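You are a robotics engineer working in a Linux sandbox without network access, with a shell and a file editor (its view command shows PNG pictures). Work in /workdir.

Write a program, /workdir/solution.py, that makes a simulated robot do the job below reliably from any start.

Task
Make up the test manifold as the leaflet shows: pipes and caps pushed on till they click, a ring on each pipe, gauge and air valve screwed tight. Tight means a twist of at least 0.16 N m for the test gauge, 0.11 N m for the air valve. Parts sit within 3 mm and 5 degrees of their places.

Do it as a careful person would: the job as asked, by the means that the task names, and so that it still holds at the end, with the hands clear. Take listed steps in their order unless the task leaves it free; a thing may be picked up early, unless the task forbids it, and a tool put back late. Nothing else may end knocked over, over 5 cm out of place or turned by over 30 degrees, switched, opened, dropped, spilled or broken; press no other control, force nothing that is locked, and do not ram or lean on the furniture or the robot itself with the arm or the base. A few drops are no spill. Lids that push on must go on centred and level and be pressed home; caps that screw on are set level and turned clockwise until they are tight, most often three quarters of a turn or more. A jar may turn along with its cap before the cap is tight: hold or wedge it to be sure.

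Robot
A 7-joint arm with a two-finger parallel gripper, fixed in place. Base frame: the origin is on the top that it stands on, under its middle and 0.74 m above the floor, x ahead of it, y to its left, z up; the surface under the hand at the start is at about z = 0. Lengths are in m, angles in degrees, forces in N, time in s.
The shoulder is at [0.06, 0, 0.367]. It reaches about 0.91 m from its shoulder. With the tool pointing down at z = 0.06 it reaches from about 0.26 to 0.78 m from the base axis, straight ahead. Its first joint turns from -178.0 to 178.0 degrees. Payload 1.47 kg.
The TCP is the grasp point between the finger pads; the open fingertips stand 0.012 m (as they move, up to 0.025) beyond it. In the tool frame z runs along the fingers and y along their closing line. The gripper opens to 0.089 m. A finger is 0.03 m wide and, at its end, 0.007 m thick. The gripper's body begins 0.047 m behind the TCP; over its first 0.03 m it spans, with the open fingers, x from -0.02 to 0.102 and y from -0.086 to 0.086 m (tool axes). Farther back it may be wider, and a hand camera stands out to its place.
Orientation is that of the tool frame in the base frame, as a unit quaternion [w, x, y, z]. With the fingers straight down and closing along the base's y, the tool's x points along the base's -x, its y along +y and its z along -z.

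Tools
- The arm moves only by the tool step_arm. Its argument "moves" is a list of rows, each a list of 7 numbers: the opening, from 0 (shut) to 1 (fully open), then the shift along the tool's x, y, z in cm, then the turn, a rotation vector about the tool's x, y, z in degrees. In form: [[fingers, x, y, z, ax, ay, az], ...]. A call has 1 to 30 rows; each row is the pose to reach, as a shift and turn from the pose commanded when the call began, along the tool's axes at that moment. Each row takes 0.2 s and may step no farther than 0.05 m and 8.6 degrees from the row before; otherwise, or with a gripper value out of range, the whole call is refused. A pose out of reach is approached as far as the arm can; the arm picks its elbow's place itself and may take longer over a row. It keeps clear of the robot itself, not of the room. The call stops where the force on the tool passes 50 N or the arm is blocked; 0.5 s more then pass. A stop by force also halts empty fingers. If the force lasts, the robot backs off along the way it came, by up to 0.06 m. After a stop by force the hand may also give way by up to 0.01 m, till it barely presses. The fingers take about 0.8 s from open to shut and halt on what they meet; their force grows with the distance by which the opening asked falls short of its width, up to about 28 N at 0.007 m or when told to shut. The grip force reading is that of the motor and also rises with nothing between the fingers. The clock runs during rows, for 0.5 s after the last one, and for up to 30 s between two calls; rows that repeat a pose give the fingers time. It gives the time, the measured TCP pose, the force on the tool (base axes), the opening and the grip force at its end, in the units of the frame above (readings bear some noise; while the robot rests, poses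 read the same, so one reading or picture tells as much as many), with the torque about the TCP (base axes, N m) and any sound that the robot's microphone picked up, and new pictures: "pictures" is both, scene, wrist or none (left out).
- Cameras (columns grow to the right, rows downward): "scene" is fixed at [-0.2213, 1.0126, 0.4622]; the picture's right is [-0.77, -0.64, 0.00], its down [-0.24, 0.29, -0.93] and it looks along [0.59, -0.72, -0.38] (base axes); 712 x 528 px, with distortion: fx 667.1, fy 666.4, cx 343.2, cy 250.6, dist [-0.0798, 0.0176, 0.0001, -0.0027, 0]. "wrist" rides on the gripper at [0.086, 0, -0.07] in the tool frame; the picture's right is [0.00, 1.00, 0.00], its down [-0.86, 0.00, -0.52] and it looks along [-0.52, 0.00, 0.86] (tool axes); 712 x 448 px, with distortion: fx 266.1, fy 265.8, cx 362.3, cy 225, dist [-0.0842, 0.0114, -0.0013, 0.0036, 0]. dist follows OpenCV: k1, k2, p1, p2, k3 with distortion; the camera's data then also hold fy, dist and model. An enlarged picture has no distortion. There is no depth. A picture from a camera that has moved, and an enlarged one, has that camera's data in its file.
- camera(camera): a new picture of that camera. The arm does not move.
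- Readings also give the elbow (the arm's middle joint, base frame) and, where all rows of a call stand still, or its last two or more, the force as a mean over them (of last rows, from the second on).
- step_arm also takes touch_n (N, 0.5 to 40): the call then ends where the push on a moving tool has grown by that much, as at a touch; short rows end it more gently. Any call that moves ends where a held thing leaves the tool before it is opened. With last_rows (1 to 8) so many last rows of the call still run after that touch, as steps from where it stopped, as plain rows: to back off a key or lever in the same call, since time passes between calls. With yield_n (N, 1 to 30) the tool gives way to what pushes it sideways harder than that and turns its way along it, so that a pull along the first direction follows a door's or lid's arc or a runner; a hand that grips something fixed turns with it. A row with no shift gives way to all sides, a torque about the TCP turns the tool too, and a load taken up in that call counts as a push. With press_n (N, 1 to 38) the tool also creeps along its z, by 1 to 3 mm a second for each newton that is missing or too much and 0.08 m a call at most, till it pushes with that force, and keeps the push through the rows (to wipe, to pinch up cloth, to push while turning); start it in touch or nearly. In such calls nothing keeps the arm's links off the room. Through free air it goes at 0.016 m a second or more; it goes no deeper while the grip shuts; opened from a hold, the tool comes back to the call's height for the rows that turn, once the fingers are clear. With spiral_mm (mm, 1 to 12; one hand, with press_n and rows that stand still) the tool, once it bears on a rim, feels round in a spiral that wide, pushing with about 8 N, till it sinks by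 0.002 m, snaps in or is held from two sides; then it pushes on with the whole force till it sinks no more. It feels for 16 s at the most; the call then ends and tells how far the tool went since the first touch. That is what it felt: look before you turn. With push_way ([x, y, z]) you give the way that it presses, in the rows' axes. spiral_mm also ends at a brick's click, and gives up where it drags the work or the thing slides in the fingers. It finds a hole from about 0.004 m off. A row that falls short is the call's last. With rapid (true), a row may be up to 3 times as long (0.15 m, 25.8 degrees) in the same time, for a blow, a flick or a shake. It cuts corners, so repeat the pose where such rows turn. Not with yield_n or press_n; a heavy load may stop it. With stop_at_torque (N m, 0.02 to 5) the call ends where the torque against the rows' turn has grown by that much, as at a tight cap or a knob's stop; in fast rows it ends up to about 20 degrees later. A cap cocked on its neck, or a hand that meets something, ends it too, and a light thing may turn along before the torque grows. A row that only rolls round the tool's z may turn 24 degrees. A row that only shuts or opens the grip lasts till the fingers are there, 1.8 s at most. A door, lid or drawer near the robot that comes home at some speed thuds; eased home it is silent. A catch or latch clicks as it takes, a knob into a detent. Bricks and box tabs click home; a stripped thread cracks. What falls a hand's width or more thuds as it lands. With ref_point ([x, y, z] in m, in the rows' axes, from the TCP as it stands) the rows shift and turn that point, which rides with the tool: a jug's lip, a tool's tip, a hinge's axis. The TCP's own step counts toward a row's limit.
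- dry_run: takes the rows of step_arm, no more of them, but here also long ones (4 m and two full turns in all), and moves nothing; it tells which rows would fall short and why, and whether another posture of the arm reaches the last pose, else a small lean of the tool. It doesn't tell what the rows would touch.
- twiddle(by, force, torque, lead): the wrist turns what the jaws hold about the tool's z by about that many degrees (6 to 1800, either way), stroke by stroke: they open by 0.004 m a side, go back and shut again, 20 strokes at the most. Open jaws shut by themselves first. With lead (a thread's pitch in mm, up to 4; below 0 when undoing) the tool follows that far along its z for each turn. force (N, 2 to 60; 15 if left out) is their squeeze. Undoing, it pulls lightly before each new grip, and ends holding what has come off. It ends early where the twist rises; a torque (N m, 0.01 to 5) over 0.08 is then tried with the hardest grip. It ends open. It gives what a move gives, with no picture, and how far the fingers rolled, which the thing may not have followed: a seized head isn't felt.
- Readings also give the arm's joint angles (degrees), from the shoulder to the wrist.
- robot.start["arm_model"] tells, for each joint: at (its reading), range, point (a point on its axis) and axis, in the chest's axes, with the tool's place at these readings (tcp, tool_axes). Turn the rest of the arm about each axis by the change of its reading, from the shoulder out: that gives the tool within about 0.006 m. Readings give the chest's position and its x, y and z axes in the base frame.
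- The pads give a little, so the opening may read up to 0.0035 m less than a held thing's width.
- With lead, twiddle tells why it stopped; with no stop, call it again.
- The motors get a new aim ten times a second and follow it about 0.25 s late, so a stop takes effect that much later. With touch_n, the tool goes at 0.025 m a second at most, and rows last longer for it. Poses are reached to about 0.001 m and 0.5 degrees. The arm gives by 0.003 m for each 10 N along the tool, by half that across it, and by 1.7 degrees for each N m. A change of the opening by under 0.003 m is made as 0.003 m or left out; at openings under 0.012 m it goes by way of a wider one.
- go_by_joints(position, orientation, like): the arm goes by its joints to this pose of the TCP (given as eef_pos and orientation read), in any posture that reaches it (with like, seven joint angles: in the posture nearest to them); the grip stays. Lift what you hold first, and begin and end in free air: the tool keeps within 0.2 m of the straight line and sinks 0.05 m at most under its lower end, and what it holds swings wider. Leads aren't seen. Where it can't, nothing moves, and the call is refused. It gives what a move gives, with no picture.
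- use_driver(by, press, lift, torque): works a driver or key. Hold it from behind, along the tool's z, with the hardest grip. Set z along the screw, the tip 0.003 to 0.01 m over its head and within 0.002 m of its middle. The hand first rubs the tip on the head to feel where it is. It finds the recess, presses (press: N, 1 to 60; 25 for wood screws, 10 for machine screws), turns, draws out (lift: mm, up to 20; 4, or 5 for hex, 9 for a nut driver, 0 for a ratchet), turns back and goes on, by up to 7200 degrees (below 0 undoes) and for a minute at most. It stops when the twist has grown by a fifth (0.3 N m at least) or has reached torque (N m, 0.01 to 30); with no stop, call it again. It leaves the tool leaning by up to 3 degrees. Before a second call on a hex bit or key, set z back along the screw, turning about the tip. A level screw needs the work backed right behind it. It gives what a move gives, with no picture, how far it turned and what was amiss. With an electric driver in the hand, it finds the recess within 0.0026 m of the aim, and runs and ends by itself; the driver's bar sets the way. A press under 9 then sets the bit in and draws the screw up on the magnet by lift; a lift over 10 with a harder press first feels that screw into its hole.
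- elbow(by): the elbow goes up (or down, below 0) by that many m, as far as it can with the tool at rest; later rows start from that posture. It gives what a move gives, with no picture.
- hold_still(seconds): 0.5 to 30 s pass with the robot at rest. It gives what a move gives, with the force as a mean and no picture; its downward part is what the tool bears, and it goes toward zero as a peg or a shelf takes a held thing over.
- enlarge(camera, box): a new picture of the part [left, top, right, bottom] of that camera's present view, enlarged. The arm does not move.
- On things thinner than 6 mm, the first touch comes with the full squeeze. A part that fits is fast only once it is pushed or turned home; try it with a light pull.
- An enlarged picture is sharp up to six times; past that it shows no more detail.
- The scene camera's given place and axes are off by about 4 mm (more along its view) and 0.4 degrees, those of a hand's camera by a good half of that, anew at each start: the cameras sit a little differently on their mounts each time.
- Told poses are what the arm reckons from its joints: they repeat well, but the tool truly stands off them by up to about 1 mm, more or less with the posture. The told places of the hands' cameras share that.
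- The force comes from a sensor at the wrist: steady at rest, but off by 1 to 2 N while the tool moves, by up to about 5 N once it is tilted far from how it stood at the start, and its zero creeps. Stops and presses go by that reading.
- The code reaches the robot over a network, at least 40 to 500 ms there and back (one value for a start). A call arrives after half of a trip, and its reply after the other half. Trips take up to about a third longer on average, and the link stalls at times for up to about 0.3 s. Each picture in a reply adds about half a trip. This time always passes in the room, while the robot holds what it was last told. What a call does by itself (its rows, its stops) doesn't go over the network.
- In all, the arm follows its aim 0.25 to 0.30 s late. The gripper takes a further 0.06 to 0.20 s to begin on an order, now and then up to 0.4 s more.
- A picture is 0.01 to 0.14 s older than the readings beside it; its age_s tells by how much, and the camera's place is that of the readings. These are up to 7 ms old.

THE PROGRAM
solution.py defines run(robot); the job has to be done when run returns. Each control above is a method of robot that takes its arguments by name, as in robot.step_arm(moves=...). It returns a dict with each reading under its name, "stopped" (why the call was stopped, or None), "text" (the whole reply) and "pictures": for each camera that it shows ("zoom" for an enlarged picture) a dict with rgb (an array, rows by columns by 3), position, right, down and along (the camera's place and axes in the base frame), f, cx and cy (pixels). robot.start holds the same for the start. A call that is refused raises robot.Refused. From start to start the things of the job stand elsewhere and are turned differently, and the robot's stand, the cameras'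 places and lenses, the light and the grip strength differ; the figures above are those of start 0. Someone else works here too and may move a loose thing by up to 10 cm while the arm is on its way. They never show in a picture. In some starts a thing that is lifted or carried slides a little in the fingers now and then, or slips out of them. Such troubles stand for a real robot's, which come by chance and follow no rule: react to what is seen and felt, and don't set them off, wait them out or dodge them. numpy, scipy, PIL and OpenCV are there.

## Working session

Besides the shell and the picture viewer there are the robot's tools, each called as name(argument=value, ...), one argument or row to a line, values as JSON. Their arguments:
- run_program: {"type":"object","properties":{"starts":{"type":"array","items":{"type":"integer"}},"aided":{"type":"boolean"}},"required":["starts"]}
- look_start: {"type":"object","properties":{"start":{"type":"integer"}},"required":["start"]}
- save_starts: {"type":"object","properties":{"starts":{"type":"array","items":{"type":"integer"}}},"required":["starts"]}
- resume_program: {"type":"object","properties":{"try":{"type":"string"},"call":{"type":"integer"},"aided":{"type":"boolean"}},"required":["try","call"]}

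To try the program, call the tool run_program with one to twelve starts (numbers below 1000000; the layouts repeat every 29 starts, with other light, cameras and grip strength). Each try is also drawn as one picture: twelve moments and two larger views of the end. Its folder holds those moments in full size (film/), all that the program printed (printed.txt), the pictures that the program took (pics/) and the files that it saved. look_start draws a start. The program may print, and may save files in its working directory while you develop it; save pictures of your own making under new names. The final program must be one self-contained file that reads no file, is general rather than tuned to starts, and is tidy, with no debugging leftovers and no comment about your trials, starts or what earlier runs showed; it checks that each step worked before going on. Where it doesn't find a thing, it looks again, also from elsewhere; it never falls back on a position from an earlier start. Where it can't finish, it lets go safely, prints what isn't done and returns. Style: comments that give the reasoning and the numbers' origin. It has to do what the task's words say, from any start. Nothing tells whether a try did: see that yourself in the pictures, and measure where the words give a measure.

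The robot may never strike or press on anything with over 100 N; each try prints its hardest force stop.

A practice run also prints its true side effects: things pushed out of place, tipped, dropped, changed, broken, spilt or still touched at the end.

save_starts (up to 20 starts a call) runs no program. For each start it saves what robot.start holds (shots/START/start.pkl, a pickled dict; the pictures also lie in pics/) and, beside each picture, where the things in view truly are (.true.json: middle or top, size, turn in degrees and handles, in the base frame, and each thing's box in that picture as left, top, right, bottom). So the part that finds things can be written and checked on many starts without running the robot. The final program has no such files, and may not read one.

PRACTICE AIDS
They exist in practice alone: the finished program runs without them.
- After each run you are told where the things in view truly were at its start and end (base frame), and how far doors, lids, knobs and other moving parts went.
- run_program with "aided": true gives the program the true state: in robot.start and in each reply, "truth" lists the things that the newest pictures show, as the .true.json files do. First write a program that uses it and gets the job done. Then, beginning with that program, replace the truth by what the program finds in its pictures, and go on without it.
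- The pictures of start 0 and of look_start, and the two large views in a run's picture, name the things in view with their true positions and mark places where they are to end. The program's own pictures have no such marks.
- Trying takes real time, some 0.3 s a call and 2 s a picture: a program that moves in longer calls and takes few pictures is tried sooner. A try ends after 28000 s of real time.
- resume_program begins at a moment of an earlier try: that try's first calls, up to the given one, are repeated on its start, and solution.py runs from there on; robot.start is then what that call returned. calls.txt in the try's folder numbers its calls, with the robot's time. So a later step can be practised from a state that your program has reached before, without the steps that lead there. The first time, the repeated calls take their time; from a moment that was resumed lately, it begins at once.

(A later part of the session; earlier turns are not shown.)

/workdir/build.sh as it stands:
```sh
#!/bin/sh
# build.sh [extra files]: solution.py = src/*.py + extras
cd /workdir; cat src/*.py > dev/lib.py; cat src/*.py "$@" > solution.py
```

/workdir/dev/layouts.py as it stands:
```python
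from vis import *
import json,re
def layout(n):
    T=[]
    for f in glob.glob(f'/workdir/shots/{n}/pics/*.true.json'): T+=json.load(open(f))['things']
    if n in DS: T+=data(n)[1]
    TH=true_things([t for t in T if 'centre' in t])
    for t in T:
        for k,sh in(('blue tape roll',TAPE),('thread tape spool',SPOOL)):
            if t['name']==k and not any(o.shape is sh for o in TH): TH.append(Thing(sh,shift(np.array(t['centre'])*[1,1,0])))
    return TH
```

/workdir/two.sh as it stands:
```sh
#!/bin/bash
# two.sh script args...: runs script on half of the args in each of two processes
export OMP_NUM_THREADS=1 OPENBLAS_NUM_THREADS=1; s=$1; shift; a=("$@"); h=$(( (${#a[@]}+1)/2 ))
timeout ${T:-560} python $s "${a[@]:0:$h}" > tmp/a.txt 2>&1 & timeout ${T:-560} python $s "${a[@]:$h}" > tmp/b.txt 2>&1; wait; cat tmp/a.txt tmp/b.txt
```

```bash
cd /workdir && cat src/90_job.py dev/dbg.py dev/dry.py
```

```text
# ---------------------------------------------------------------- the job

TIGHT = {GAUGE: 0.16, VALVE: 0.11}      # N m, from the task
# For screwing, a part is taken from above: (closing line, width, height of the tips on the
# part, opening that lets the fingers go round it), in mm.
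SCREW_HOLDS = {GAUGE: (Y, 24, 44, 75), VALVE: (Y, 18, 15, 32)}
PITCH = 1.41 * MM                       # 18 threads an inch
FIRMEST = 42                            # push fits take up to 35 N; the arm stops at 50


class Job:
    def __init__(self, robot):
        self.scout = Scout(robot)
        self.arm, self.bench = self.scout.arm, self.scout.bench
        self.planner = Planner(self.arm, self.bench)
        self.grip = None        # how the part in the fingers is held
        self.source = None      # the reach at which it was taken
        self.unloaded = None    # the force reading just before a push, since its zero creeps

    def come_over(self, reach, rise):
        """Goes to the top of a reach's way, in a posture that also gets to its bottom."""
        top, bottom = (lifted(reach.tool, height, reach.way) for height in (rise, -5 * MM))
        found = self.arm.posture_for([top, bottom])
        if not found:
            raise Setback("a pose is out of reach")
        self.arm.travel(top, found[0])

    def rise(self, height, way=Z):
        """Straight out, after which the arm is free and its reading is its aim."""
        self.arm.nudge(height * way, speed=0.06)
        self.arm.aim = self.arm.pose

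    def feel_down(self, tool):
        """Down to a pose unless something is in the way. A stop takes effect 0.25 s
        late, which at this speed adds 7 N."""
        return self.arm.line(tool, speed=0.008, touch_n=4)

    # -- taking and leaving parts

    def pick(self, part, reach):
        shape, grip, rise = part.shape, reach.grip, rise_of(part.shape)
        self.arm.jaws(opening_for(grip.width))
        self.come_over(reach, rise)
        self.planner.failed.append(reach.tool)
        tool = self.scout.confirm(part, part).pose @ inverse(part.pose) @ reach.tool
        self.arm.line(lifted(tool, rise, reach.way))
        self.bench.replace(part)
        try:
            if not self.arm.line(tool, touch_n=5):
                raise Setback(f"the hand was stopped on its way down to the {shape.name}")
            if not self.arm.squeeze(grip.width):
                self.arm.jaws(opening_for(grip.width))
                raise Setback(f"the fingers did not close on the {shape.name}")
            self.planner.failed.pop()
            self.grip = grip._replace(tool=grip.tool @ inverse(tool) @ self.arm.pose)
            self.source = reach._replace(tool=tool)
            self.arm.load = np.c_[apply(inverse(grip.tool), shape.spots[:40]), np.full(40, 5 * MM)]
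        finally:
            self.rise(rise, reach.way)

    def put_down(self, shape, reach):
        self.come_over(reach, rise_of(shape))
        if self.arm.line(lifted(reach.tool, 15 * MM), touch_n=5):
            self.feel_down(lifted(reach.tool, -2 * MM))
        self.arm.jaws(opening_for(reach.grip.width))
        self.bench.loose.append(Thing(shape, reach.tool @ inverse(reach.grip.tool)))
        self.rise(rise_of(shape))

    def fetch(self, step):
        """Ends with the step's part in the fingers, held so that it can be fitted."""
        for _ in range(3):
            for part in self.scout.locate(step.shape):
                pickup, lay_down = self.planner.plan(part, step)
                if pickup:
                    break
            else:
                raise Setback(f"no {step.shape.name} is found that the hand can take")
            self.pick(part, pickup)
            if not lay_down:
                return
            self.put_down(step.shape, lay_down)
        raise Setback(f"the {step.shape.name} does not come to lie so that it can be fitted")

    # -- fitting

    def line_up(self, step):
        """Sets the held part upright over its place. Gives the tool pose at which they meet."""
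        for _ in range(4):
            part, mouth = self.scout.sight_in(step, inverse(self.grip.tool))
            self.grip = self.grip._replace(tool=inverse(part) @ self.arm.pose)
            foot, axis = part[:3, 3], part[:3, 2]
            meeting = shift(mouth - foot) @ swing(axis, Z, foot) @ self.arm.pose
            self.arm.line(lifted(meeting, STAND_OFF), speed=0.05)
            if flat_distance(mouth, foot) < 2.5 * MM and angle_between(axis, Z) < 2.5:
                return meeting
        raise Setback(f"the {step.shape.name} cannot be lined up")

    def is_on(self, step, meeting):
        """A thread that has caught resists a light pull. Another part must have sunk farther
        than it may have slid in the fingers, and not far enough aside to have left the rim."""
        if step.shape in TIGHT:
            return not self.arm.nudge(5 * MM * Z, speed=0.005, touch_n=4)
        return meeting[2, 3] - self.arm.pose[2, 3] > 9 * MM > flat_distance(meeting[:3, 3], self.arm.pose[:3, 3])

    def insert(self, step):
        """Gets the held part's foot into, or over, its mouth. Gives the tool pose at which they met."""
        fitting = self.planner.fitting(step, self.grip) or self.planner.fitting(step, self.grip, any_way=True)
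        if not fitting:
            raise Setback(f"there is no room to fit the {step.shape.name} as it is held")
        self.come_over(fitting, travel_of(step) + STAND_OFF)
        for spiral in (4, 6, 8):
            meeting = self.line_up(step)
            self.unloaded = self.arm.force
            self.feel_down(lifted(meeting, -travel_of(step) - 2 * MM))
            if not self.is_on(step, meeting):
                self.arm.follow([self.arm.aim] * 2, press_n=8, spiral_mm=spiral,
                                push_way=(-self.arm.aim[2, :3]).tolist())
                if not self.is_on(step, meeting):
                    self.rise(meeting[2, 3] + STAND_OFF - self.arm.pose[2, 3])
                    self.scout.check_board(Thing(step.shape, self.arm.pose @ inverse(self.grip.tool)))
                    continue
            return lifted(self.arm.pose, meeting[2, 3] - self.arm.pose[2, 3])
        self.planner.failed.append(fitting.tool)
        raise Setback(f"the {step.shape.name} does not go on")

    def clicked(self):
        return any("snap" in sound or "click" in sound for sound in self.arm.sounds)

    def push(self, lowest):
        """Bears down in steps of about 5 N, till a click, the firmest push, or the TCP is that
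        low. Under load the arm also bends sideways; 0.15 mm a newton (data sheet) undoes that."""
        for _ in range(20):
            load = self.arm.force - self.unloaded
            if self.clicked() or load[2] > FIRMEST - 4 or self.arm.pose[2, 3] < lowest:
                return
            self.arm.nudge(np.r_[0.15 * load[:2], -2] * MM, speed=0.005, settle=2)

    def set_on(self, step):
        """Puts the held part on, as far as the fingers' friction can take it, and lets go."""
        end = lifted(self.insert(step), -travel_of(step))
        if step.shape in (*PIPES, CAP):
            self.push(end[2, 3] - 3 * MM)
        self.bench.fitted[step] = Thing(step.shape, inverse(self.bench.board) @ end @ inverse(self.grip.tool))
        self.arm.line(self.arm.pose, speed=0.02)        # takes the push off
        self.arm.jaws(opening_for(self.grip.width))
        self.rise(travel_of(step) + 0.04)

    def press_home(self, part):
        """Presses on a part's top with the shut fingers, which cannot slide as a grip does."""
        top = apply(self.bench.board @ part.pose, 2 * part.shape.middle)
        self.arm.jaws(0)
        reaches = [Reach(0, pose_of(leaning(azimuth, 0), top + fingertip(0) * Z), Grip(None, 0))
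                   for azimuth in range(0, 360, 30)]
        reach = next(self.planner.workable(reaches, STAND + solids_of(self.bench.loose), 0.04), None)
        if not reach:
            raise Setback(f"the {part.shape.name} cannot be reached from above")
        self.come_over(reach, 0.04)
        self.arm.line(lifted(reach.tool, 6 * MM), settle=3, touch_n=4)
        self.unloaded = self.arm.force
        self.feel_down(lifted(reach.tool, -3 * MM))
        self.push(reach.tool[2, 3] - 20 * MM)
        self.rise(0.05)

    def roll(self, degrees, pitch=0.0, pace=8, **options):
        """Turns clockwise about the tool's z, by `pace` degrees a row, following a thread."""
        angles = np.linspace(0, degrees, int(abs(degrees) / pace) + 2)[1:]
        poses = [self.arm.aim @ turn(Z, angle) @ shift(pitch * angle / 360 * Z) for angle in angles]
        return self.arm.follow(poses + poses[-1:] * 3, **options)

    def screw(self, step):
        """Turns a part in, by half turns, and tightens it to 1.6 times the twist that is asked."""
        across, width, height, wide = SCREW_HOLDS[step.shape]
        part = moved(self.bench.fitted[step], self.bench.board)
        part = moved(part, swing(part.pose[:3, 2], Z, part.pose[:3, 3]))
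        grip = Grip(pose_of(axes_from(across, -Z), (height * MM + fingertip(width * MM)) * Z), width * MM)
        self.arm.jaws(wide * MM)
        starts = []
        for angle in range(0, 360, min(step.shape.fold, 180)):
            tool = part.pose @ turn(Z, angle) @ grip.tool
            found = self.arm.posture_for([lifted(tool, 0.06), tool], lambda q: 2 * np.abs(q[:, 6] + 1))
            if found:
                starts.append((found[1], angle, tool, found[0]))
        if not starts:
            raise Setback(f"the {step.shape.name} cannot be reached from above")
        _, _, tool, posture = min(starts)
        self.arm.travel(lifted(tool, 0.06), posture)
        tool = self.scout.confirm(part, step).pose @ inverse(part.pose) @ tool
        self.arm.line(lifted(tool, 0.06))
        if not self.arm.line(tool, touch_n=5):
            raise Setback(f"the hand met something on its way down to the {step.shape.name}")
        try:
            for _ in range(12):         # twice what the thread's three turns take
                self.arm.rest()
                unloaded = self.arm.torque[2]
                if not self.arm.squeeze(grip.width):
                    raise Setback(f"the fingers did not close on the {step.shape.name}")
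                stroke = min(180, 110 - np.degrees(self.arm.posture[6]))
                if not self.roll(stroke, PITCH, 6, stop_at_torque=0.09) or self.arm.torque[2] - unloaded > 0.08:
                    for _ in range(20):
                        self.roll(2, PITCH)
                        if self.arm.torque[2] - unloaded > 1.6 * TIGHT[step.shape]:
                            return
                self.arm.jaws(wide * MM)
                if self.arm.posture[6] > np.radians(20):
                    self.roll(-180, pace=18)
            raise Setback(f"the {step.shape.name} does not get tight")
        finally:
            self.arm.jaws(wide * MM)
            self.rise(0.07)

    def secure(self, step):
        """Makes a part that stands on its place fast. Tells whether it then sits as it should."""
        part = self.scout.inspect(step)
        if part and step.shape in TIGHT:
            self.screw(step)
            part = self.scout.inspect(step)
        elif part and step.shape is not RING and not self.clicked():
            self.press_home(part)
            part = self.clicked() and self.scout.inspect(step)
        return bool(part) and abs(part.pose[2, 3] - step.home * MM) < 3 * MM

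    # -- the steps, and what is done when one fails

    def clear_hand(self, shape):
        """Gets the hand up and empty: a held part goes onto free bench, or else back where it was."""
        self.rise(np.clip(0.22 - self.arm.pose[2, 3], 0.01, 0.1))
        if self.arm.load is not None:
            self.put_down(shape, next(self.planner.lay_downs(shape, self.grip), self.source))

    def regroup(self, step):
        """After a setback: frees the hand, and looks afresh at the board and at where it happened."""
        below = self.arm.pose[:3, 3]
        try:
            self.clear_hand(step.shape)
        except Setback:
            below = self.arm.pose[:3, 3]
        if self.arm.load is None:
            self.scout.refind_board()
            self.scout.look_round(below, step.shape)

    def complete(self, step):
        self.arm.sounds.clear()
        for _ in range(8):
            try:
                if step not in self.bench.fitted:
                    if self.arm.load is None:
                        self.fetch(step)
                    self.set_on(step)
                if self.secure(step):
                    return
                raise Setback(f"the {step.shape.name} does not sit right")
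            except Setback as trouble:
                print(f"{step.shape.name}: {trouble}")
                with contextlib.suppress(Setback):
                    self.regroup(step)
        raise Setback(f"the {step.shape.name} could not be fitted")

    def let_go(self):
        """The last resort for a part that is still held: straight down till it touches, and open."""
        if self.arm.load is not None:
            self.feel_down(lifted(self.arm.pose, -self.arm.pose[2, 3]))
            self.arm.jaws(opening_for(self.grip.width))
            self.rise(0.1)


def run(robot):
    job, left = Job(robot), list(STEPS)
    try:
        job.scout.explore()
        while left:
            job.complete(left[0])
            left.pop(0)
        print("The manifold is made up.")
    except Setback as trouble:
        with contextlib.suppress(Setback):
            job.let_go()
        print(f"Stopped: {trouble}. Not done: {', '.join(step.shape.name for step in left)}.")


# ======== DEV ONLY
import pickle as _pk, time as _tm, traceback as _tb, builtins as _bi
np.set_printoptions(suppress=True, linewidth=200)
_T = []; _P = []; _S = dict(depth=0, n=0, t=0, job=None, truth=None, quiet=0); _OUT = []
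def _log(*a): _T.append(f"{_S['n']:4d} {_S['t']:6.1f} " + ' ' * _S['depth'] + ' '.join(map(str, a)))
def print(*a): _OUT.append(f"@{_S['n']} " + ' '.join(map(str, a))); _log('PRINT', *a)
def _mm(v): return (np.asarray(v) * 1000).round(1)
def _d(x):
    if isinstance(x, Thing): return f"<{x.shape.name} {_mm(x.pose[:3,3])} tilt{angle_between(x.pose[:3,2],Z):.1f} yaw{heading(x.pose[:3,0]):.1f}>"
    if isinstance(x, Step): return f"[{x.shape.name} {x.place}]"
    if isinstance(x, Shape): return x.name
    if isinstance(x, np.ndarray) and x.shape == (4, 4): return f"P{_mm(x[:3,3])}z{x[:3,2].round(2)}x{heading(x[:3,0]):.0f}"
    if isinstance(x, np.ndarray) and x.shape == (3,): return str(_mm(x))
    if isinstance(x, Grip): return f"G{x.width*1000:.0f}"
    if isinstance(x, tuple): return '(' + ' '.join(map(_d, x)) + ')'
    if isinstance(x, (float, np.floating)): return f"{x:.3f}"
    if isinstance(x, (int, bool, np.bool_)) or x is None: return str(x)
    return type(x).__name__
def _wrap(cls, name):
    f = getattr(cls, name)
    def g(self, *a, **k):
        _log('>', name, *map(_d, a)); _S['depth'] += 1; t = _tm.process_time(); q = name in ('update',); _S['quiet'] += q
        try: r = f(self, *a, **k)
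        except Setback as e: _log('!', name, e); raise
        finally: _S['depth'] -= 1; _S['quiet'] -= q
        dt = _tm.process_time() - t
        if (r is not None and not isinstance(r, Picture)) or dt > 5: _log('<', name, _d(r), f'cpu{dt:.0f}')
        if name == 'update': _log('= loose', ' '.join(f"{t.shape.name[:4]}{(centre_of(t)[:2]*1000).round().astype(int)}" for t in self.loose))
        return r
    setattr(cls, name, g)
for _c, _skip in ((Job, ('clicked', 'let_go', 'rise', 'come_over', 'feel_down', 'roll')), (Scout, ('obstacles', 'locate', 'revisit', 'close_up'))):
    for _n, _f in list(vars(_c).items()):
        if callable(_f) and not isinstance(_f, staticmethod) and not _n.startswith('_') and _n not in _skip: _wrap(_c, _n)
_wrap(Bench, 'update'); _wrap(Planner, 'plan')
_TN={'test gauge':GAUGE,'air valve':VALVE,'black crimp ring':RING,'push-fit cap':CAP,'red pipe stub':RED_PIPE,'blue pipe stub':BLUE_PIPE,'manifold board':MANIFOLD}
_si = Scout.sight_in
def _sight(self, step, held):
    r = _si(self, step, held); prior = Thing(step.shape, self.arm.pose @ held)
    for t in _S['truth'] or []:
        if _TN.get(t['name']) is step.shape and np.linalg.norm(centre_of(prior) - t['centre']) < .03:
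            _log('INHAND', step.shape.name, 'true-prior', _mm(t['centre'] - centre_of(prior)), 'true-fit', _mm(t['centre'] - apply(r[0], step.shape.middle)), 'tilt', t['tilt'], 'fit %.0f' % angle_between(r[0][:3, 2], Z), 'pic', len(_P) - 1)
    return r
Scout.sight_in = _sight
_bel = believed
def believed(t, m):
    if not _S['quiet']: _log('grade', _d(t), f'{m:.2f}')
    return _bel(t, m)
_sh = Eye.shoot
def _shoot(self, pts):
    p = _sh(self, pts); j = _S['job']; b = j.bench
    _P.append(dict(n=_S['n'], told=p.told, f=p.f, centre=p.centre, error=self.error, wood=self.wood, tool=self.arm.pose, width=self.arm.width, posture=self.arm.posture,
                   png=cv2.imencode('.png', p.rgb)[1], loose=[(t.shape.name, t.pose) for t in b.loose], truth=_S['truth'],
                   fitted=[(STEPS.index(s), t.pose) for s, t in b.fitted.items()], grip=j.grip and tuple(j.grip)))
    return p
Eye.shoot = _shoot
_ji = Job.__init__
def _jinit(self, r): _ji(self, r); _S['job'] = self
Job.__init__ = _jinit
class _Robot:
    def __init__(s, r): s._r = r; s.start = r.start; s.Refused = r.Refused
    def __getattr__(s, name):
        f = getattr(s._r, name)
        def g(**k):
            try: r = f(**k)
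            except s.Refused as e: _log('REFUSED', name, str(e)[:150]); raise
            _S['n'] += 1; _S['t'] = r.get('time') or _S['t']; _S['truth'] = r.get('truth')
            if name == 'enlarge': _log('. pic', len(_P), k['box'])
            else:
                o = {a: b for a, b in k.items() if a not in ('moves', 'position', 'orientation', 'like', 'push_way')}
                m = f"{len(k['moves'])}r {np.round(k['moves'][-1],2)[[0,3,6]]}" if 'moves' in k else f"J{np.round(r['joint angles']).astype(int)}" + (' OTHERPOSTURE' if np.abs(np.array(r['joint angles']) - k['like']).max() > 15 else '')
                _log('.', m, o or '', _mm(r['eef_pos']), 'F', np.round(r.get('mean force', r['contact_force']), 1), 'Tz', r['wrist_torque'][2], 'w', _mm(r['grip_width']),
                     'STOP ' + r['stopped'].split('; the commanded')[0].replace('the force on the tool changed by as much as was asked','touch')[:110] if r['stopped'] else '', 'HEARD ' + str(r['heard']) if r.get('heard') else '',
                     'SHORT' if 'out of reach' in r['text'] else '')
            return r
        return g
_run = run
def run(robot):
    t0 = _tm.time()
    try: _run(_Robot(robot))
    except Exception: print(_tb.format_exc()[-900:])
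    finally:
        open('trace.txt', 'w').write('\n'.join(_T)); _pk.dump(_P, open('log.pkl', 'wb'))
        _bi.print('\n'.join(_OUT)[-1500:]); _bi.print(f"calls {_S['n']} pics {len(_P)} robot {_S['t']:.0f}s cpu {_tm.process_time():.0f}s real {_tm.time()-t0:.0f}s")
"""whole job with a kinematic fake robot and perfect vision: dry.py layout..."""
from log import *
from layouts import layout
import time,traceback,os
np.set_printoptions(suppress=True,linewidth=200)
class Kin(Fake):
    def __init__(s,n):
        super().__init__(n);s.k=Kinematics(s.start);s.q=np.radians(s.start['joint angles']);s.w=FULL_OPENING;s.T=s.k.tool_poses(s.q[None])[0];s.hold=.016;s.n=0;s.tz=0
    def rep(s,stopped=None):
        x,y,z,w=Rotation.from_matrix(s.T[:3,:3]).as_quat()
        return {'orientation':[w,x,y,z],'eef_pos':s.T[:3,3],'joint angles':np.degrees(s.q),'grip_width':s.w,'contact_force':[0,0,0],'wrist_torque':[0,0,s.tz],'stopped':stopped,'text':'','heard':'snap'}
    def go_by_joints(s,position,orientation,like):
        s.n+=1;s.q=np.radians(like);s.T=s.k.tool_poses(s.q[None])[0];return s.rep()
    def step_arm(s,moves,**k):
        T0=s.T
        for m in moves[::3]+moves[-1:]:
            s.T=T0@motion(np.r_[np.radians(m[4:]),np.array(m[1:4])/100]);q,ok=s.k.solve(s.T[None],s.q[None],spare=0);s.q=q[0]
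        if not ok[0]: s.job.notes.append('SHORT')
        s.w=max(m[0]*FULL_OPENING,s.hold);s.tz=int(s.w==s.hold)
        return s.rep('touch' if k.get('touch_n')==4 and s.T[2,3]>T0[2,3] else None)
def bench_of(n):
    for d in sorted(glob.glob('/workdir/runs/*/log.pkl'))[::-1]:
        if int(d.split('start')[1].split('/')[0])%29==n:
            f=d.replace('log.pkl','bench.pkl')
            if not os.path.exists(f):
                P=pickle.load(open(d,'rb'));pickle.dump(max((p['loose'] for p in P[:16]),key=len),open(f,'wb'))
            L=[Thing(SH[a],p) for a,p in pickle.load(open(f,'rb'))]
            if len(L)>17: return L
    L=layout(n);b=[t for t in L if t.shape is MANIFOLD]
    if not b: return None
    if not any(t.shape is LEAFLET for t in L): L.append(Thing(LEAFLET,b[0].pose@at(0,283)))
    rng=np.random.default_rng(n)
    for sh,c in KIT.items():
        while sum(t.shape is sh for t in L)<c:
            R=turn(Z,rng.uniform(0,360))@turn(X,sh.rests[0][0]);P=b[0].pose@at(rng.uniform(-420,470),rng.uniform(-300,150))@shift(-apply(R,sh.corners)[:,2].min()*Z)@R
            if distance_to(STAND+solids_of(L),P[:3,3]+np.array([[0,0,.01],[0,0,.07]])).min()>.06 and np.hypot(*P[:2,3])<.78: L.append(Thing(sh,P))
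    return L
def dry(n):
    L=bench_of(n)
    if not L: return
    r=Kin(n);J=Job(r);r.job=J;S=J.scout;B=J.bench;B.loose=L;B.place_peg_block();S.explored=True;J.notes=[];A=J.arm
    S.eye.shoot=lambda p:None;B.update=lambda *a:None;S.check_board=lambda *a:None
    def confirm(t,but):
        r.hold=A.opening-12*MM if not isinstance(but,Step) else SCREW_HOLDS[t.shape][1]*MM
        return t
    S.confirm=confirm
    S.sight_in=lambda st,held:(A.pose@held,apply(B.board,np.array([*st.place,st.mouth])*MM))
    def inspect(st):
        S.look(apply(B.board,np.array([*st.place,(st.home+st.mouth)/2])*MM)+st.shape.middle,.07,.22,45,unhidden=True)
        B.fitted[st]=Thing(st.shape,at(*st.place,st.home));return B.fitted[st]
    S.inspect=inspect
    rt=A.route
    def route(goal):
        try:
            t=time.time();R=rt(goal)
            if time.time()-t>3 or len(R)>3: J.notes.append(f'slow route {time.time()-t:.0f}s {len(R)} stops {traceback.extract_stack()[-4].name} {np.degrees(A.posture).round()} {np.degrees(goal).round()}')
            return R
        except Setback:
            P=A.kin.tool_poses(np.array([A.posture,goal]));J.notes.append(f"NOROUTE {traceback.extract_stack()[-4].name} {(P[:,:3,3]*1000).round().tolist()} gaps {(A.clearance(np.array([A.posture,goal]))*1000).round()} {np.degrees(A.posture).round()} {np.degrees(goal).round()}");raise
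    A.route=route;lib.print=lambda *a:J.notes.append(a[0]) if 'clear way' not in a[0] else 0
    t0=time.time();A.nudge(max(0,.36-A.pose[2,3])*Z)
    for st in STEPS:
        try: J.complete(st)
        except Setback as e: J.notes.append('GAVE UP '+st.shape.name);A.load=None;B.fitted[st]=Thing(st.shape,at(*st.place,st.home))
    print(n,f'{time.time()-t0:.0f}s',r.n,'joint moves',*['\n   '+x for x in list(dict.fromkeys(J.notes))[:int(os.environ.get('N',4))]],flush=True)
if __name__=='__main__':
    for n in sys.argv[1:]: dry(int(n))
```

```bash
cd /workdir && sed -i 's/R=turn(Z,rng.uniform(0,360))@turn(X,sh.rests\[0\]\[0\])/R=turn(Z,rng.uniform(0,360))@sh.rests[0]/' dev/dry.py && ./build.sh dev/dbg.py && cd dev && (cd .. && T=560 ./two.sh dev/dry.py 0 1 3 5 9 16 10 11 2>&1 | cut -c1-220)
```

```text
0 46s 98 joint moves
1 66s 90 joint moves
3 54s 90 joint moves
5 48s 97 joint moves 
   slow route 2s 4 stops pick [-76.  48.  50. 117. 150. -68.  33.] [-11.  -2.   0. 169. -23.  41. -10.]
9 56s 95 joint moves
16 38s 74 joint moves
10 41s 97 joint moves 
   slow route 1s 4 stops insert [ -47.   36.   -3.  161. -100.  -41.  -24.] [-15.  60.  56. 100.   1.  63.  27.]
11 42s 83 joint moves
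```

run_program(
  starts=[1,3,5,9,16,10,11,12],
  aided=true,
)

```text
start 1: the program ran to its end; ended at 2013 s after 900 calls; force stops 0; side effects: none; picture: runs/018_start1/film.png
truly, at the start (base frame, m): black crimp ring middle [0.645, -0.404, 0.004], turned -18.0 degrees; black crimp ring middle [0.452, -0.463, 0.004], turned 140.0 degrees; black crimp ring middle [0.64, -0.538, 0.004], turned -57.0 degrees; black crimp ring middle [0.455, -0.168, 0.004], turned -137.0 degrees; blue pipe stub middle [0.652, -0.267, 0.061], turned 173.0 degrees; blue pipe stub middle [0.595, -0.321, 0.061], turned 173.0 degrees; red pipe stub middle [0.602, -0.261, 0.061], turned 173.0 degrees; red pipe stub middle [0.645, -0.327, 0.061], turned 173.0 degrees; push-fit cap middle [0.401, -0.179, 0.014], turned 135.0 degrees; push-fit cap middle [0.14, -0.303, 0.014], turned 26.0 degrees; push-fit cap middle [0.01, -0.621, 0.014], turned -22.0 degrees; push-fit cap middle [-0.028, -0.216, 0.014], turned -82.0 degrees; test gauge middle [0.348, -0.478, 0.012], turned -140.0 degrees; air valve middle [0.215, -0.155, 0.009], turned -144.0 degrees; manifold board middle [0.37, -0.35, 0.041], turned 180.0 degrees; peg block middle [0.623, -0.294, 0.017], turned 173.0 degrees
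truly, at the end (base frame, m): black crimp ring middle [0.295, -0.304, 0.086], turned 48.0 degrees; black crimp ring middle [0.385, -0.302, 0.086], turned 104.0 degrees; black crimp ring middle [0.341, -0.383, 0.086], turned -98.0 degrees; black crimp ring middle [0.251, -0.385, 0.086], turned -58.0 degrees; blue pipe stub middle [0.385, -0.302, 0.125], turned -1.0 degrees; blue pipe stub middle [0.295, -0.304, 0.125], turned 1.0 degrees; red pipe stub middle [0.341, -0.383, 0.125], turned 1.0 degrees; red pipe stub middle [0.251, -0.385, 0.125], turned -4.0 degrees; push-fit cap middle [0.295, -0.304, 0.159], turned -44.0 degrees; push-fit cap middle [0.251, -0.385, 0.159], turned -153.0 degrees; push-fit cap middle [0.385, -0.302, 0.159], turned 152.0 degrees; push-fit cap middle [0.341, -0.383, 0.159], turned 95.0 degrees; test gauge middle [0.431, -0.382, 0.097], turned 168.0 degrees; air valve middle [0.475, -0.301, 0.083], turned -7.0 degrees; manifold board middle [0.365, -0.343, 0.041], turned -179.0 degrees; leaflet middle [0.321, -0.634, 0.133], turned -180.0 degrees
@87 test gauge: the test gauge does not sit right
@132 test gauge: the test gauge does not sit right
@198 test gauge: no test gauge is found that the hand can take
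@898 The manifold is made up.
calls 898 pics 168 robot 2011s cpu 570s real 2453s

start 3: the program ran to its end; ended at 1206 s after 589 calls; force stops 0; side effects: none; picture: runs/018_start3/film.png
truly, at the start (base frame, m): black crimp ring middle [0.467, 0.247, 0.004], turned -1.0 degrees; black crimp ring middle [0.593, 0.379, 0.004], turned -62.0 degrees; black crimp ring middle [0.5, -0.128, 0.004], turned -31.0 degrees; black crimp ring middle [0.682, 0.337, 0.004], turned 109.0 degrees; blue pipe stub middle [0.606, 0.246, 0.061], turned -129.0 degrees; blue pipe stub middle [0.622, 0.169, 0.061], turned -129.0 degrees; red pipe stub middle [0.575, 0.207, 0.061], turned -129.0 degrees; red pipe stub middle [0.653, 0.208, 0.061], turned -129.0 degrees; push-fit cap middle [0.35, 0.094, 0.014], turned -2.0 degrees; push-fit cap middle [0.25, 0.051, 0.014], turned -2.0 degrees; push-fit cap middle [0.16, -0.201, 0.014], turned -134.0 degrees; push-fit cap middle [0.216, -0.13, 0.014], turned 47.0 degrees; test gauge middle [0.256, -0.176, 0.012], turned 134.0 degrees; air valve middle [0.408, -0.172, 0.009], turned -39.0 degrees; manifold board middle [0.438, 0.014, 0.041], turned -135.0 degrees; peg block middle [0.614, 0.208, 0.017], turned -129.0 degrees
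truly, at the end (base frame, m): black crimp ring middle [0.385, -0.095, 0.086], turned 178.0 degrees; black crimp ring middle [0.36, -0.008, 0.086], turned 12.0 degrees; black crimp ring middle [0.449, -0.031, 0.086], turned -73.0 degrees; black crimp ring middle [0.423, 0.056, 0.086], turned -137.0 degrees; blue pipe stub middle [0.423, 0.057, 0.125], turned 44.0 degrees; blue pipe stub middle [0.36, -0.007, 0.125], turned 45.0 degrees; red pipe stub middle [0.449, -0.032, 0.125], turned 52.0 degrees; red pipe stub middle [0.385, -0.096, 0.125], turned 45.0 degrees; push-fit cap middle [0.449, -0.032, 0.159], turned -137.0 degrees; push-fit cap middle [0.385, -0.096, 0.159], turned -137.0 degrees; push-fit cap middle [0.423, 0.057, 0.159], turned 106.0 degrees; push-fit cap middle [0.36, -0.007, 0.159], turned -13.0 degrees; test gauge middle [0.512, 0.032, 0.097], turned -135.0 degrees; air valve middle [0.487, 0.121, 0.083], turned -137.0 degrees; manifold board middle [0.438, 0.014, 0.041], turned -135.0 degrees; leaflet middle [0.635, -0.183, 0.133], turned -135.0 degrees
@586 The manifold is made up.
calls 586 pics 92 robot 1205s cpu 140s real 1406s

start 5: the program ran to its end; ended at 1270 s after 648 calls; force stops 0; side effects: none; picture: runs/018_start5/film.png
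truly, at the start (base frame, m): black crimp ring middle [0.66, 0.249, 0.004], turned 56.0 degrees; black crimp ring middle [0.542, 0.125, 0.004], turned -143.0 degrees; black crimp ring middle [0.62, 0.212, 0.004], turned -155.0 degrees; black crimp ring middle [0.36, 0.257, 0.004], turned 94.0 degrees; blue pipe stub middle [0.683, 0.122, 0.061], turned -137.0 degrees; blue pipe stub middle [0.687, 0.044, 0.061], turned -137.0 degrees; red pipe stub middle [0.646, 0.088, 0.061], turned -137.0 degrees; red pipe stub middle [0.724, 0.078, 0.061], turned -137.0 degrees; push-fit cap middle [0.375, 0.143, 0.014], turned 81.0 degrees; push-fit cap middle [0.21, -0.122, 0.014], turned -154.0 degrees; push-fit cap middle [0.268, -0.012, 0.014], turned -133.0 degrees; push-fit cap middle [0.164, -0.082, 0.014], turned 132.0 degrees; test gauge middle [0.311, -0.385, 0.012], turned -70.0 degrees; air valve middle [0.14, -0.223, 0.009], turned 80.0 degrees; manifold board middle [0.438, -0.057, 0.041], turned -135.0 degrees; peg block middle [0.685, 0.083, 0.017], turned -137.0 degrees
truly, at the end (base frame, m): black crimp ring middle [0.361, -0.079, 0.086], turned 49.0 degrees; black crimp ring middle [0.385, -0.167, 0.086], turned 123.0 degrees; black crimp ring middle [0.424, -0.015, 0.086], turned -58.0 degrees; black crimp ring middle [0.449, -0.103, 0.086], turned -113.0 degrees; blue pipe stub middle [0.424, -0.015, 0.125], turned 59.0 degrees; blue pipe stub middle [0.361, -0.078, 0.125], turned 45.0 degrees; red pipe stub middle [0.449, -0.103, 0.125], turned 45.0 degrees; red pipe stub middle [0.385, -0.167, 0.125], turned -167.0 degrees; push-fit cap middle [0.385, -0.167, 0.159], turned -56.0 degrees; push-fit cap middle [0.449, -0.103, 0.159], turned 71.0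 degrees; push-fit cap middle [0.361, -0.078, 0.159], turned -93.0 degrees; push-fit cap middle [0.424, -0.015, 0.159], turned -2.0 degrees; test gauge middle [0.513, -0.039, 0.097], turned -135.0 degrees; air valve middle [0.488, 0.049, 0.083], turned -84.0 degrees; manifold board middle [0.438, -0.057, 0.041], turned -135.0 degrees; leaflet middle [0.671, -0.227, 0.133], turned -135.0 degrees
@395 ring: the fingers did not close on the ring
@504 cap: the part slipped out of the fingers
@645 The manifold is made up.
calls 645 pics 105 robot 1270s cpu 218s real 1612s

start 9: the program ran to its end; ended at 1754 s after 771 calls; force stops 0; side effects: none; picture: runs/018_start9/film.png
truly, at the start (base frame, m): black crimp ring middle [0.448, 0.151, 0.004], turned 111.0 degrees; black crimp ring middle [0.166, 0.072, 0.004], turned 101.0 degrees; black crimp ring middle [0.343, -0.019, 0.004], turned -97.0 degrees; black crimp ring middle [0.286, 0.192, 0.004], turned -28.0 degrees; blue pipe stub middle [0.322, 0.108, 0.061], turned -82.0 degrees; blue pipe stub middle [0.388, 0.066, 0.061], turned -82.0 degrees; red pipe stub middle [0.329, 0.058, 0.061], turned -82.0 degrees; red pipe stub middle [0.381, 0.116, 0.061], turned -82.0 degrees; push-fit cap middle [0.494, -0.314, 0.014], turned 2.0 degrees; push-fit cap middle [0.266, -0.455, 0.014], turned 169.0 degrees; push-fit cap middle [0.239, -0.188, 0.014], turned -96.0 degrees; push-fit cap middle [0.296, -0.51, 0.014], turned 35.0 degrees; test gauge middle [0.606, -0.47, 0.012], turned 132.0 degrees; air valve middle [0.53, -0.591, 0.009], turned 47.0 degrees; peg block middle [0.355, 0.087, 0.017], turned -82.0 degrees; blue tape roll middle [0.64, 0.22, 0.024], turned -90.0 degrees
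truly, at the end (base frame, m): black crimp ring middle [0.387, -0.257, 0.086], turned -121.0 degrees; black crimp ring middle [0.306, -0.3, 0.086], turned 60.0 degrees; black crimp ring middle [0.308, -0.211, 0.086], turned -52.0 degrees; black crimp ring middle [0.385, -0.347, 0.086], turned -91.0 degrees; blue pipe stub middle [0.308, -0.211, 0.125], turned 89.0 degrees; blue pipe stub middle [0.306, -0.301, 0.125], turned 179.0 degrees; red pipe stub middle [0.387, -0.258, 0.125], turned 89.0 degrees; red pipe stub middle [0.385, -0.348, 0.125], turned 179.0 degrees; push-fit cap middle [0.306, -0.301, 0.16], turned -90.0 degrees; push-fit cap middle [0.308, -0.211, 0.159], turned 137.0 degrees; push-fit cap middle [0.385, -0.348, 0.159], turned 176.0 degrees; push-fit cap middle [0.387, -0.258, 0.159], turned -5.0 degrees; test gauge middle [0.389, -0.168, 0.097], turned -107.0 degrees; air valve middle [0.31, -0.121, 0.083], turned 3.0 degrees; manifold board middle [0.348, -0.232, 0.041], turned -91.0 degrees; gauge block middle [0.42, -0.51, 0.01], turned -90.0 degrees
@409 ring: a joint move was refused: it found no way there; nothing moved
@496 ring: a joint move was refused: it found no way there; nothing moved
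@622 cap: the cap cannot be lined up
@657 cap: the fingers did not close on the cap
@763 The manifold is made up.
calls 763 pics 127 robot 1752s cpu 157s real 1898s

start 16: the program ran to its end; ended at 1202 s after 571 calls; force stops 0; side effects: none; picture: runs/018_start16/film.png
truly, at the start (base frame, m): black crimp ring middle [0.223, 0.371, 0.004], turned 149.0 degrees; black crimp ring middle [0.14, 0.34, 0.004], turned -29.0 degrees; black crimp ring middle [0.306, 0.43, 0.004], turned 32.0 degrees; black crimp ring middle [0.495, 0.271, 0.004], turned -176.0 degrees; blue pipe stub middle [0.394, 0.514, 0.061], turned -111.0 degrees; blue pipe stub middle [0.432, 0.446, 0.061], turned -111.0 degrees; red pipe stub middle [0.376, 0.467, 0.061], turned -111.0 degrees; red pipe stub middle [0.45, 0.492, 0.061], turned -111.0 degrees; push-fit cap middle [0.154, 0.265, 0.014], turned -102.0 degrees; push-fit cap middle [0.236, 0.287, 0.014], turned -57.0 degrees; push-fit cap middle [0.467, 0.067, 0.014], turned 95.0 degrees; push-fit cap middle [0.424, -0.12, 0.014], turned -148.0 degrees; test gauge middle [0.296, -0.154, 0.039], turned 152.0 degrees; air valve middle [0.259, -0.06, 0.009], turned 19.0 degrees; manifold board middle [0.35, 0.17, 0.041], turned -90.0 degrees; peg block middle [0.413, 0.48, 0.017], turned -111.0 degrees
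truly, at the end (base frame, m): black crimp ring middle [0.31, 0.1, 0.086], turned 155.0 degrees; black crimp ring middle [0.309, 0.19, 0.086], turned -166.0 degrees; black crimp ring middle [0.39, 0.055, 0.086], turned -146.0 degrees; black crimp ring middle [0.39, 0.146, 0.086], turned 105.0 degrees; blue pipe stub middle [0.309, 0.19, 0.125], turned 90.0 degrees; blue pipe stub middle [0.31, 0.1, 0.125], turned -180.0 degrees; red pipe stub middle [0.39, 0.146, 0.125], turned 90.0 degrees; red pipe stub middle [0.39, 0.056, 0.125], turned 90.0 degrees; push-fit cap middle [0.309, 0.19, 0.159], turned 167.0 degrees; push-fit cap middle [0.31, 0.1, 0.159], turned -140.0 degrees; push-fit cap middle [0.39, 0.146, 0.159], turned 6.0 degrees; push-fit cap middle [0.39, 0.056, 0.159], turned 119.0 degrees; test gauge middle [0.389, 0.236, 0.097], turned -88.0 degrees; air valve middle [0.309, 0.28, 0.083], turned -33.0 degrees; manifold board middle [0.35, 0.17, 0.041], turned -90.0 degrees; leaflet middle [0.629, 0.17, 0.133], turned -90.0 degrees
@321 ring: the fingers did not close on the ring
@571 The manifold is made up.
calls 571 pics 96 robot 1202s cpu 123s real 1307s

start 10: the program ran to its end; ended at 1055 s after 551 calls; force stops 0; side effects: none; picture: runs/018_start10/film.png
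truly, at the start (base frame, m): black crimp ring middle [0.226, 0.462, 0.004], turned 74.0 degrees; black crimp ring middle [0.238, 0.395, 0.004], turned -143.0 degrees; black crimp ring middle [0.154, 0.391, 0.004], turned 42.0 degrees; black crimp ring middle [0.196, 0.625, 0.004], turned -5.0 degrees; blue pipe stub middle [0.376, 0.592, 0.061], turned -94.0 degrees; blue pipe stub middle [0.432, 0.538, 0.061], turned -94.0 degrees; red pipe stub middle [0.372, 0.542, 0.061], turned -94.0 degrees; red pipe stub middle [0.436, 0.588, 0.061], turned -94.0 degrees; push-fit cap middle [0.228, 0.214, 0.014], turned -132.0 degrees; push-fit cap middle [0.502, 0.227, 0.014], turned -172.0 degrees; push-fit cap middle [0.24, 0.342, 0.014], turned -79.0 degrees; push-fit cap middle [0.18, 0.028, 0.014], turned 178.0 degrees; test gauge middle [0.304, 0.061, 0.012], turned -52.0 degrees; air valve middle [0.479, 0.299, 0.009], turned -170.0 degrees; leaflet middle [0.639, 0.325, 0.133], turned -88.0 degrees; manifold board middle [0.35, 0.32, 0.041], turned -90.0 degrees
truly, at the end (base frame, m): black crimp ring middle [0.309, 0.341, 0.086], turned 105.0 degrees; black crimp ring middle [0.39, 0.297, 0.086], turned 161.0 degrees; black crimp ring middle [0.31, 0.251, 0.086], turned 115.0 degrees; black crimp ring middle [0.39, 0.207, 0.086], turned -147.0 degrees; blue pipe stub middle [0.309, 0.341, 0.125], turned 91.0 degrees; blue pipe stub middle [0.31, 0.251, 0.125], turned 91.0 degrees; red pipe stub middle [0.39, 0.296, 0.125], turned 89.0 degrees; red pipe stub middle [0.39, 0.206, 0.125], turned 91.0 degrees; push-fit cap middle [0.39, 0.206, 0.159], turned 139.0 degrees; push-fit cap middle [0.309, 0.341, 0.159], turned 98.0 degrees; push-fit cap middle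 [0.31, 0.251, 0.159], turned -168.0 degrees; push-fit cap middle [0.39, 0.296, 0.159], turned 90.0 degrees; test gauge middle [0.389, 0.386, 0.097], turned -89.0 degrees; air valve middle [0.308, 0.431, 0.083], turned 67.0 degrees; manifold board middle [0.349, 0.321, 0.041], turned -89.0 degrees; leaflet middle [0.639, 0.325, 0.133], turned -88.0 degrees
@549 The manifold is made up.
calls 549 pics 88 robot 1055s cpu 133s real 1321s

start 11: the program ran to its end; ended at 1545 s after 766 calls; force stops 0; side effects: none; picture: runs/018_start11/film.png
truly, at the start (base frame, m): black crimp ring middle [0.468, 0.198, 0.004], turned 172.0 degrees; black crimp ring middle [0.375, 0.071, 0.004], turned -60.0 degrees; black crimp ring middle [0.417, 0.149, 0.004], turned 68.0 degrees; black crimp ring middle [0.59, 0.247, 0.004], turned 163.0 degrees; blue pipe stub middle [0.645, 0.173, 0.061], turned -104.0 degrees; blue pipe stub middle [0.691, 0.11, 0.061], turned -104.0 degrees; red pipe stub middle [0.633, 0.125, 0.061], turned -104.0 degrees; red pipe stub middle [0.703, 0.159, 0.061], turned -104.0 degrees; push-fit cap middle [0.517, -0.169, 0.014], turned -157.0 degrees; push-fit cap middle [0.467, -0.186, 0.014], turned -27.0 degrees; push-fit cap middle [0.285, -0.193, 0.014], turned -130.0 degrees; push-fit cap middle [0.096, -0.174, 0.014], turned 160.0 degrees; test gauge middle [0.175, -0.352, 0.012], turned -48.0 degrees; air valve middle [0.423, -0.246, 0.009], turned 104.0 degrees; manifold board middle [0.438, -0.057, 0.041], turned -135.0 degrees; peg block middle [0.668, 0.142, 0.017], turned -104.0 degrees
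truly, at the end (base frame, m): black crimp ring middle [0.354, -0.071, 0.086], turned -47.0 degrees; black crimp ring middle [0.441, -0.098, 0.086], turned 178.0 degrees; black crimp ring middle [0.419, -0.009, 0.086], turned 58.0 degrees; black crimp ring middle [0.375, -0.16, 0.086], turned 165.0 degrees; blue pipe stub middle [0.419, -0.009, 0.125], turned 43.0 degrees; blue pipe stub middle [0.353, -0.07, 0.125], turned 43.0 degrees; red pipe stub middle [0.441, -0.098, 0.125], turned 43.0 degrees; red pipe stub middle [0.375, -0.159, 0.125], turned 43.0 degrees; push-fit cap middle [0.419, -0.009, 0.159], turned 63.0 degrees; push-fit cap middle [0.353, -0.07, 0.159], turned -167.0 degrees; push-fit cap middle [0.375, -0.159, 0.159], turned 91.0 degrees; push-fit cap middle [0.441, -0.098, 0.159], turned 38.0 degrees; test gauge middle [0.507, -0.037, 0.097], turned -152.0 degrees; air valve middle [0.485, 0.053, 0.083], turned -17.0 degrees; manifold board middle [0.432, -0.052, 0.041], turned -137.0 degrees; leaflet middle [0.627, -0.283, 0.133], turned -134.0 degrees
@427 ring: the ring does not go on
@593 ring: no ring is found that the hand can take
@766 The manifold is made up.
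calls 766 pics 136 robot 1544s cpu 249s real 1993s

start 12: the program ran to its end; ended at 1334 s after 696 calls; force stops 0; side effects: none; picture: runs/018_start12/film.png
truly, at the start (base frame, m): black crimp ring middle [0.193, 0.213, 0.004], turned 38.0 degrees; black crimp ring middle [0.386, 0.218, 0.004], turned -150.0 degrees; black crimp ring middle [0.575, 0.239, 0.004], turned 127.0 degrees; black crimp ring middle [0.178, 0.288, 0.004], turned 22.0 degrees; blue pipe stub middle [0.165, 0.459, 0.061], turned 10.0 degrees; blue pipe stub middle [0.203, 0.527, 0.061], turned 10.0 degrees; red pipe stub middle [0.214, 0.468, 0.061], turned 10.0 degrees; red pipe stub middle [0.154, 0.518, 0.061], turned 10.0 degrees; push-fit cap middle [0.433, 0.207, 0.014], turned 15.0 degrees; push-fit cap middle [0.369, 0.127, 0.014], turned -23.0 degrees; push-fit cap middle [0.55, 0.156, 0.014], turned -177.0 degrees; push-fit cap middle [0.764, 0.318, 0.014], turned 121.0 degrees; test gauge middle [0.682, 0.225, 0.012], turned -174.0 degrees; air valve middle [0.833, 0.226, 0.009], turned -111.0 degrees; manifold board middle [0.43, 0.35, 0.041], turned 0.0 degrees
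truly, at the end (base frame, m): black crimp ring middle [0.492, 0.31, 0.086], turned 89.0 degrees; black crimp ring middle [0.402, 0.307, 0.086], turned 2.0 degrees; black crimp ring middle [0.534, 0.392, 0.086], turned -31.0 degrees; black crimp ring middle [0.444, 0.389, 0.086], turned 0.0 degrees; blue pipe stub middle [0.493, 0.311, 0.125], turned 2.0 degrees; blue pipe stub middle [0.403, 0.307, 0.125], turned 2.0 degrees; red pipe stub middle [0.534, 0.392, 0.125], turned 2.0 degrees; red pipe stub middle [0.444, 0.389, 0.125], turned 2.0 degrees; push-fit cap middle [0.493, 0.311, 0.159], turned 16.0 degrees; push-fit cap middle [0.403, 0.307, 0.159], turned -11.0 degrees; push-fit cap middle [0.534, 0.392, 0.159], turned -171.0 degrees; push-fit cap middle [0.444, 0.389, 0.159], turned 121.0 degrees; test gauge middle [0.354, 0.385, 0.097], turned 3.0 degrees; air valve middle [0.313, 0.304, 0.083], turned 153.0 degrees; manifold board middle [0.421, 0.348, 0.041], turned 2.0 degrees; leaflet middle [0.538, 0.615, 0.133], turned -7.0 degrees
@67 test gauge: the test gauge is not where it was
@89 test gauge: the test gauge does not sit right
@696 The manifold is made up.
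calls 696 pics 114 robot 1334s cpu 234s real 1745s
```

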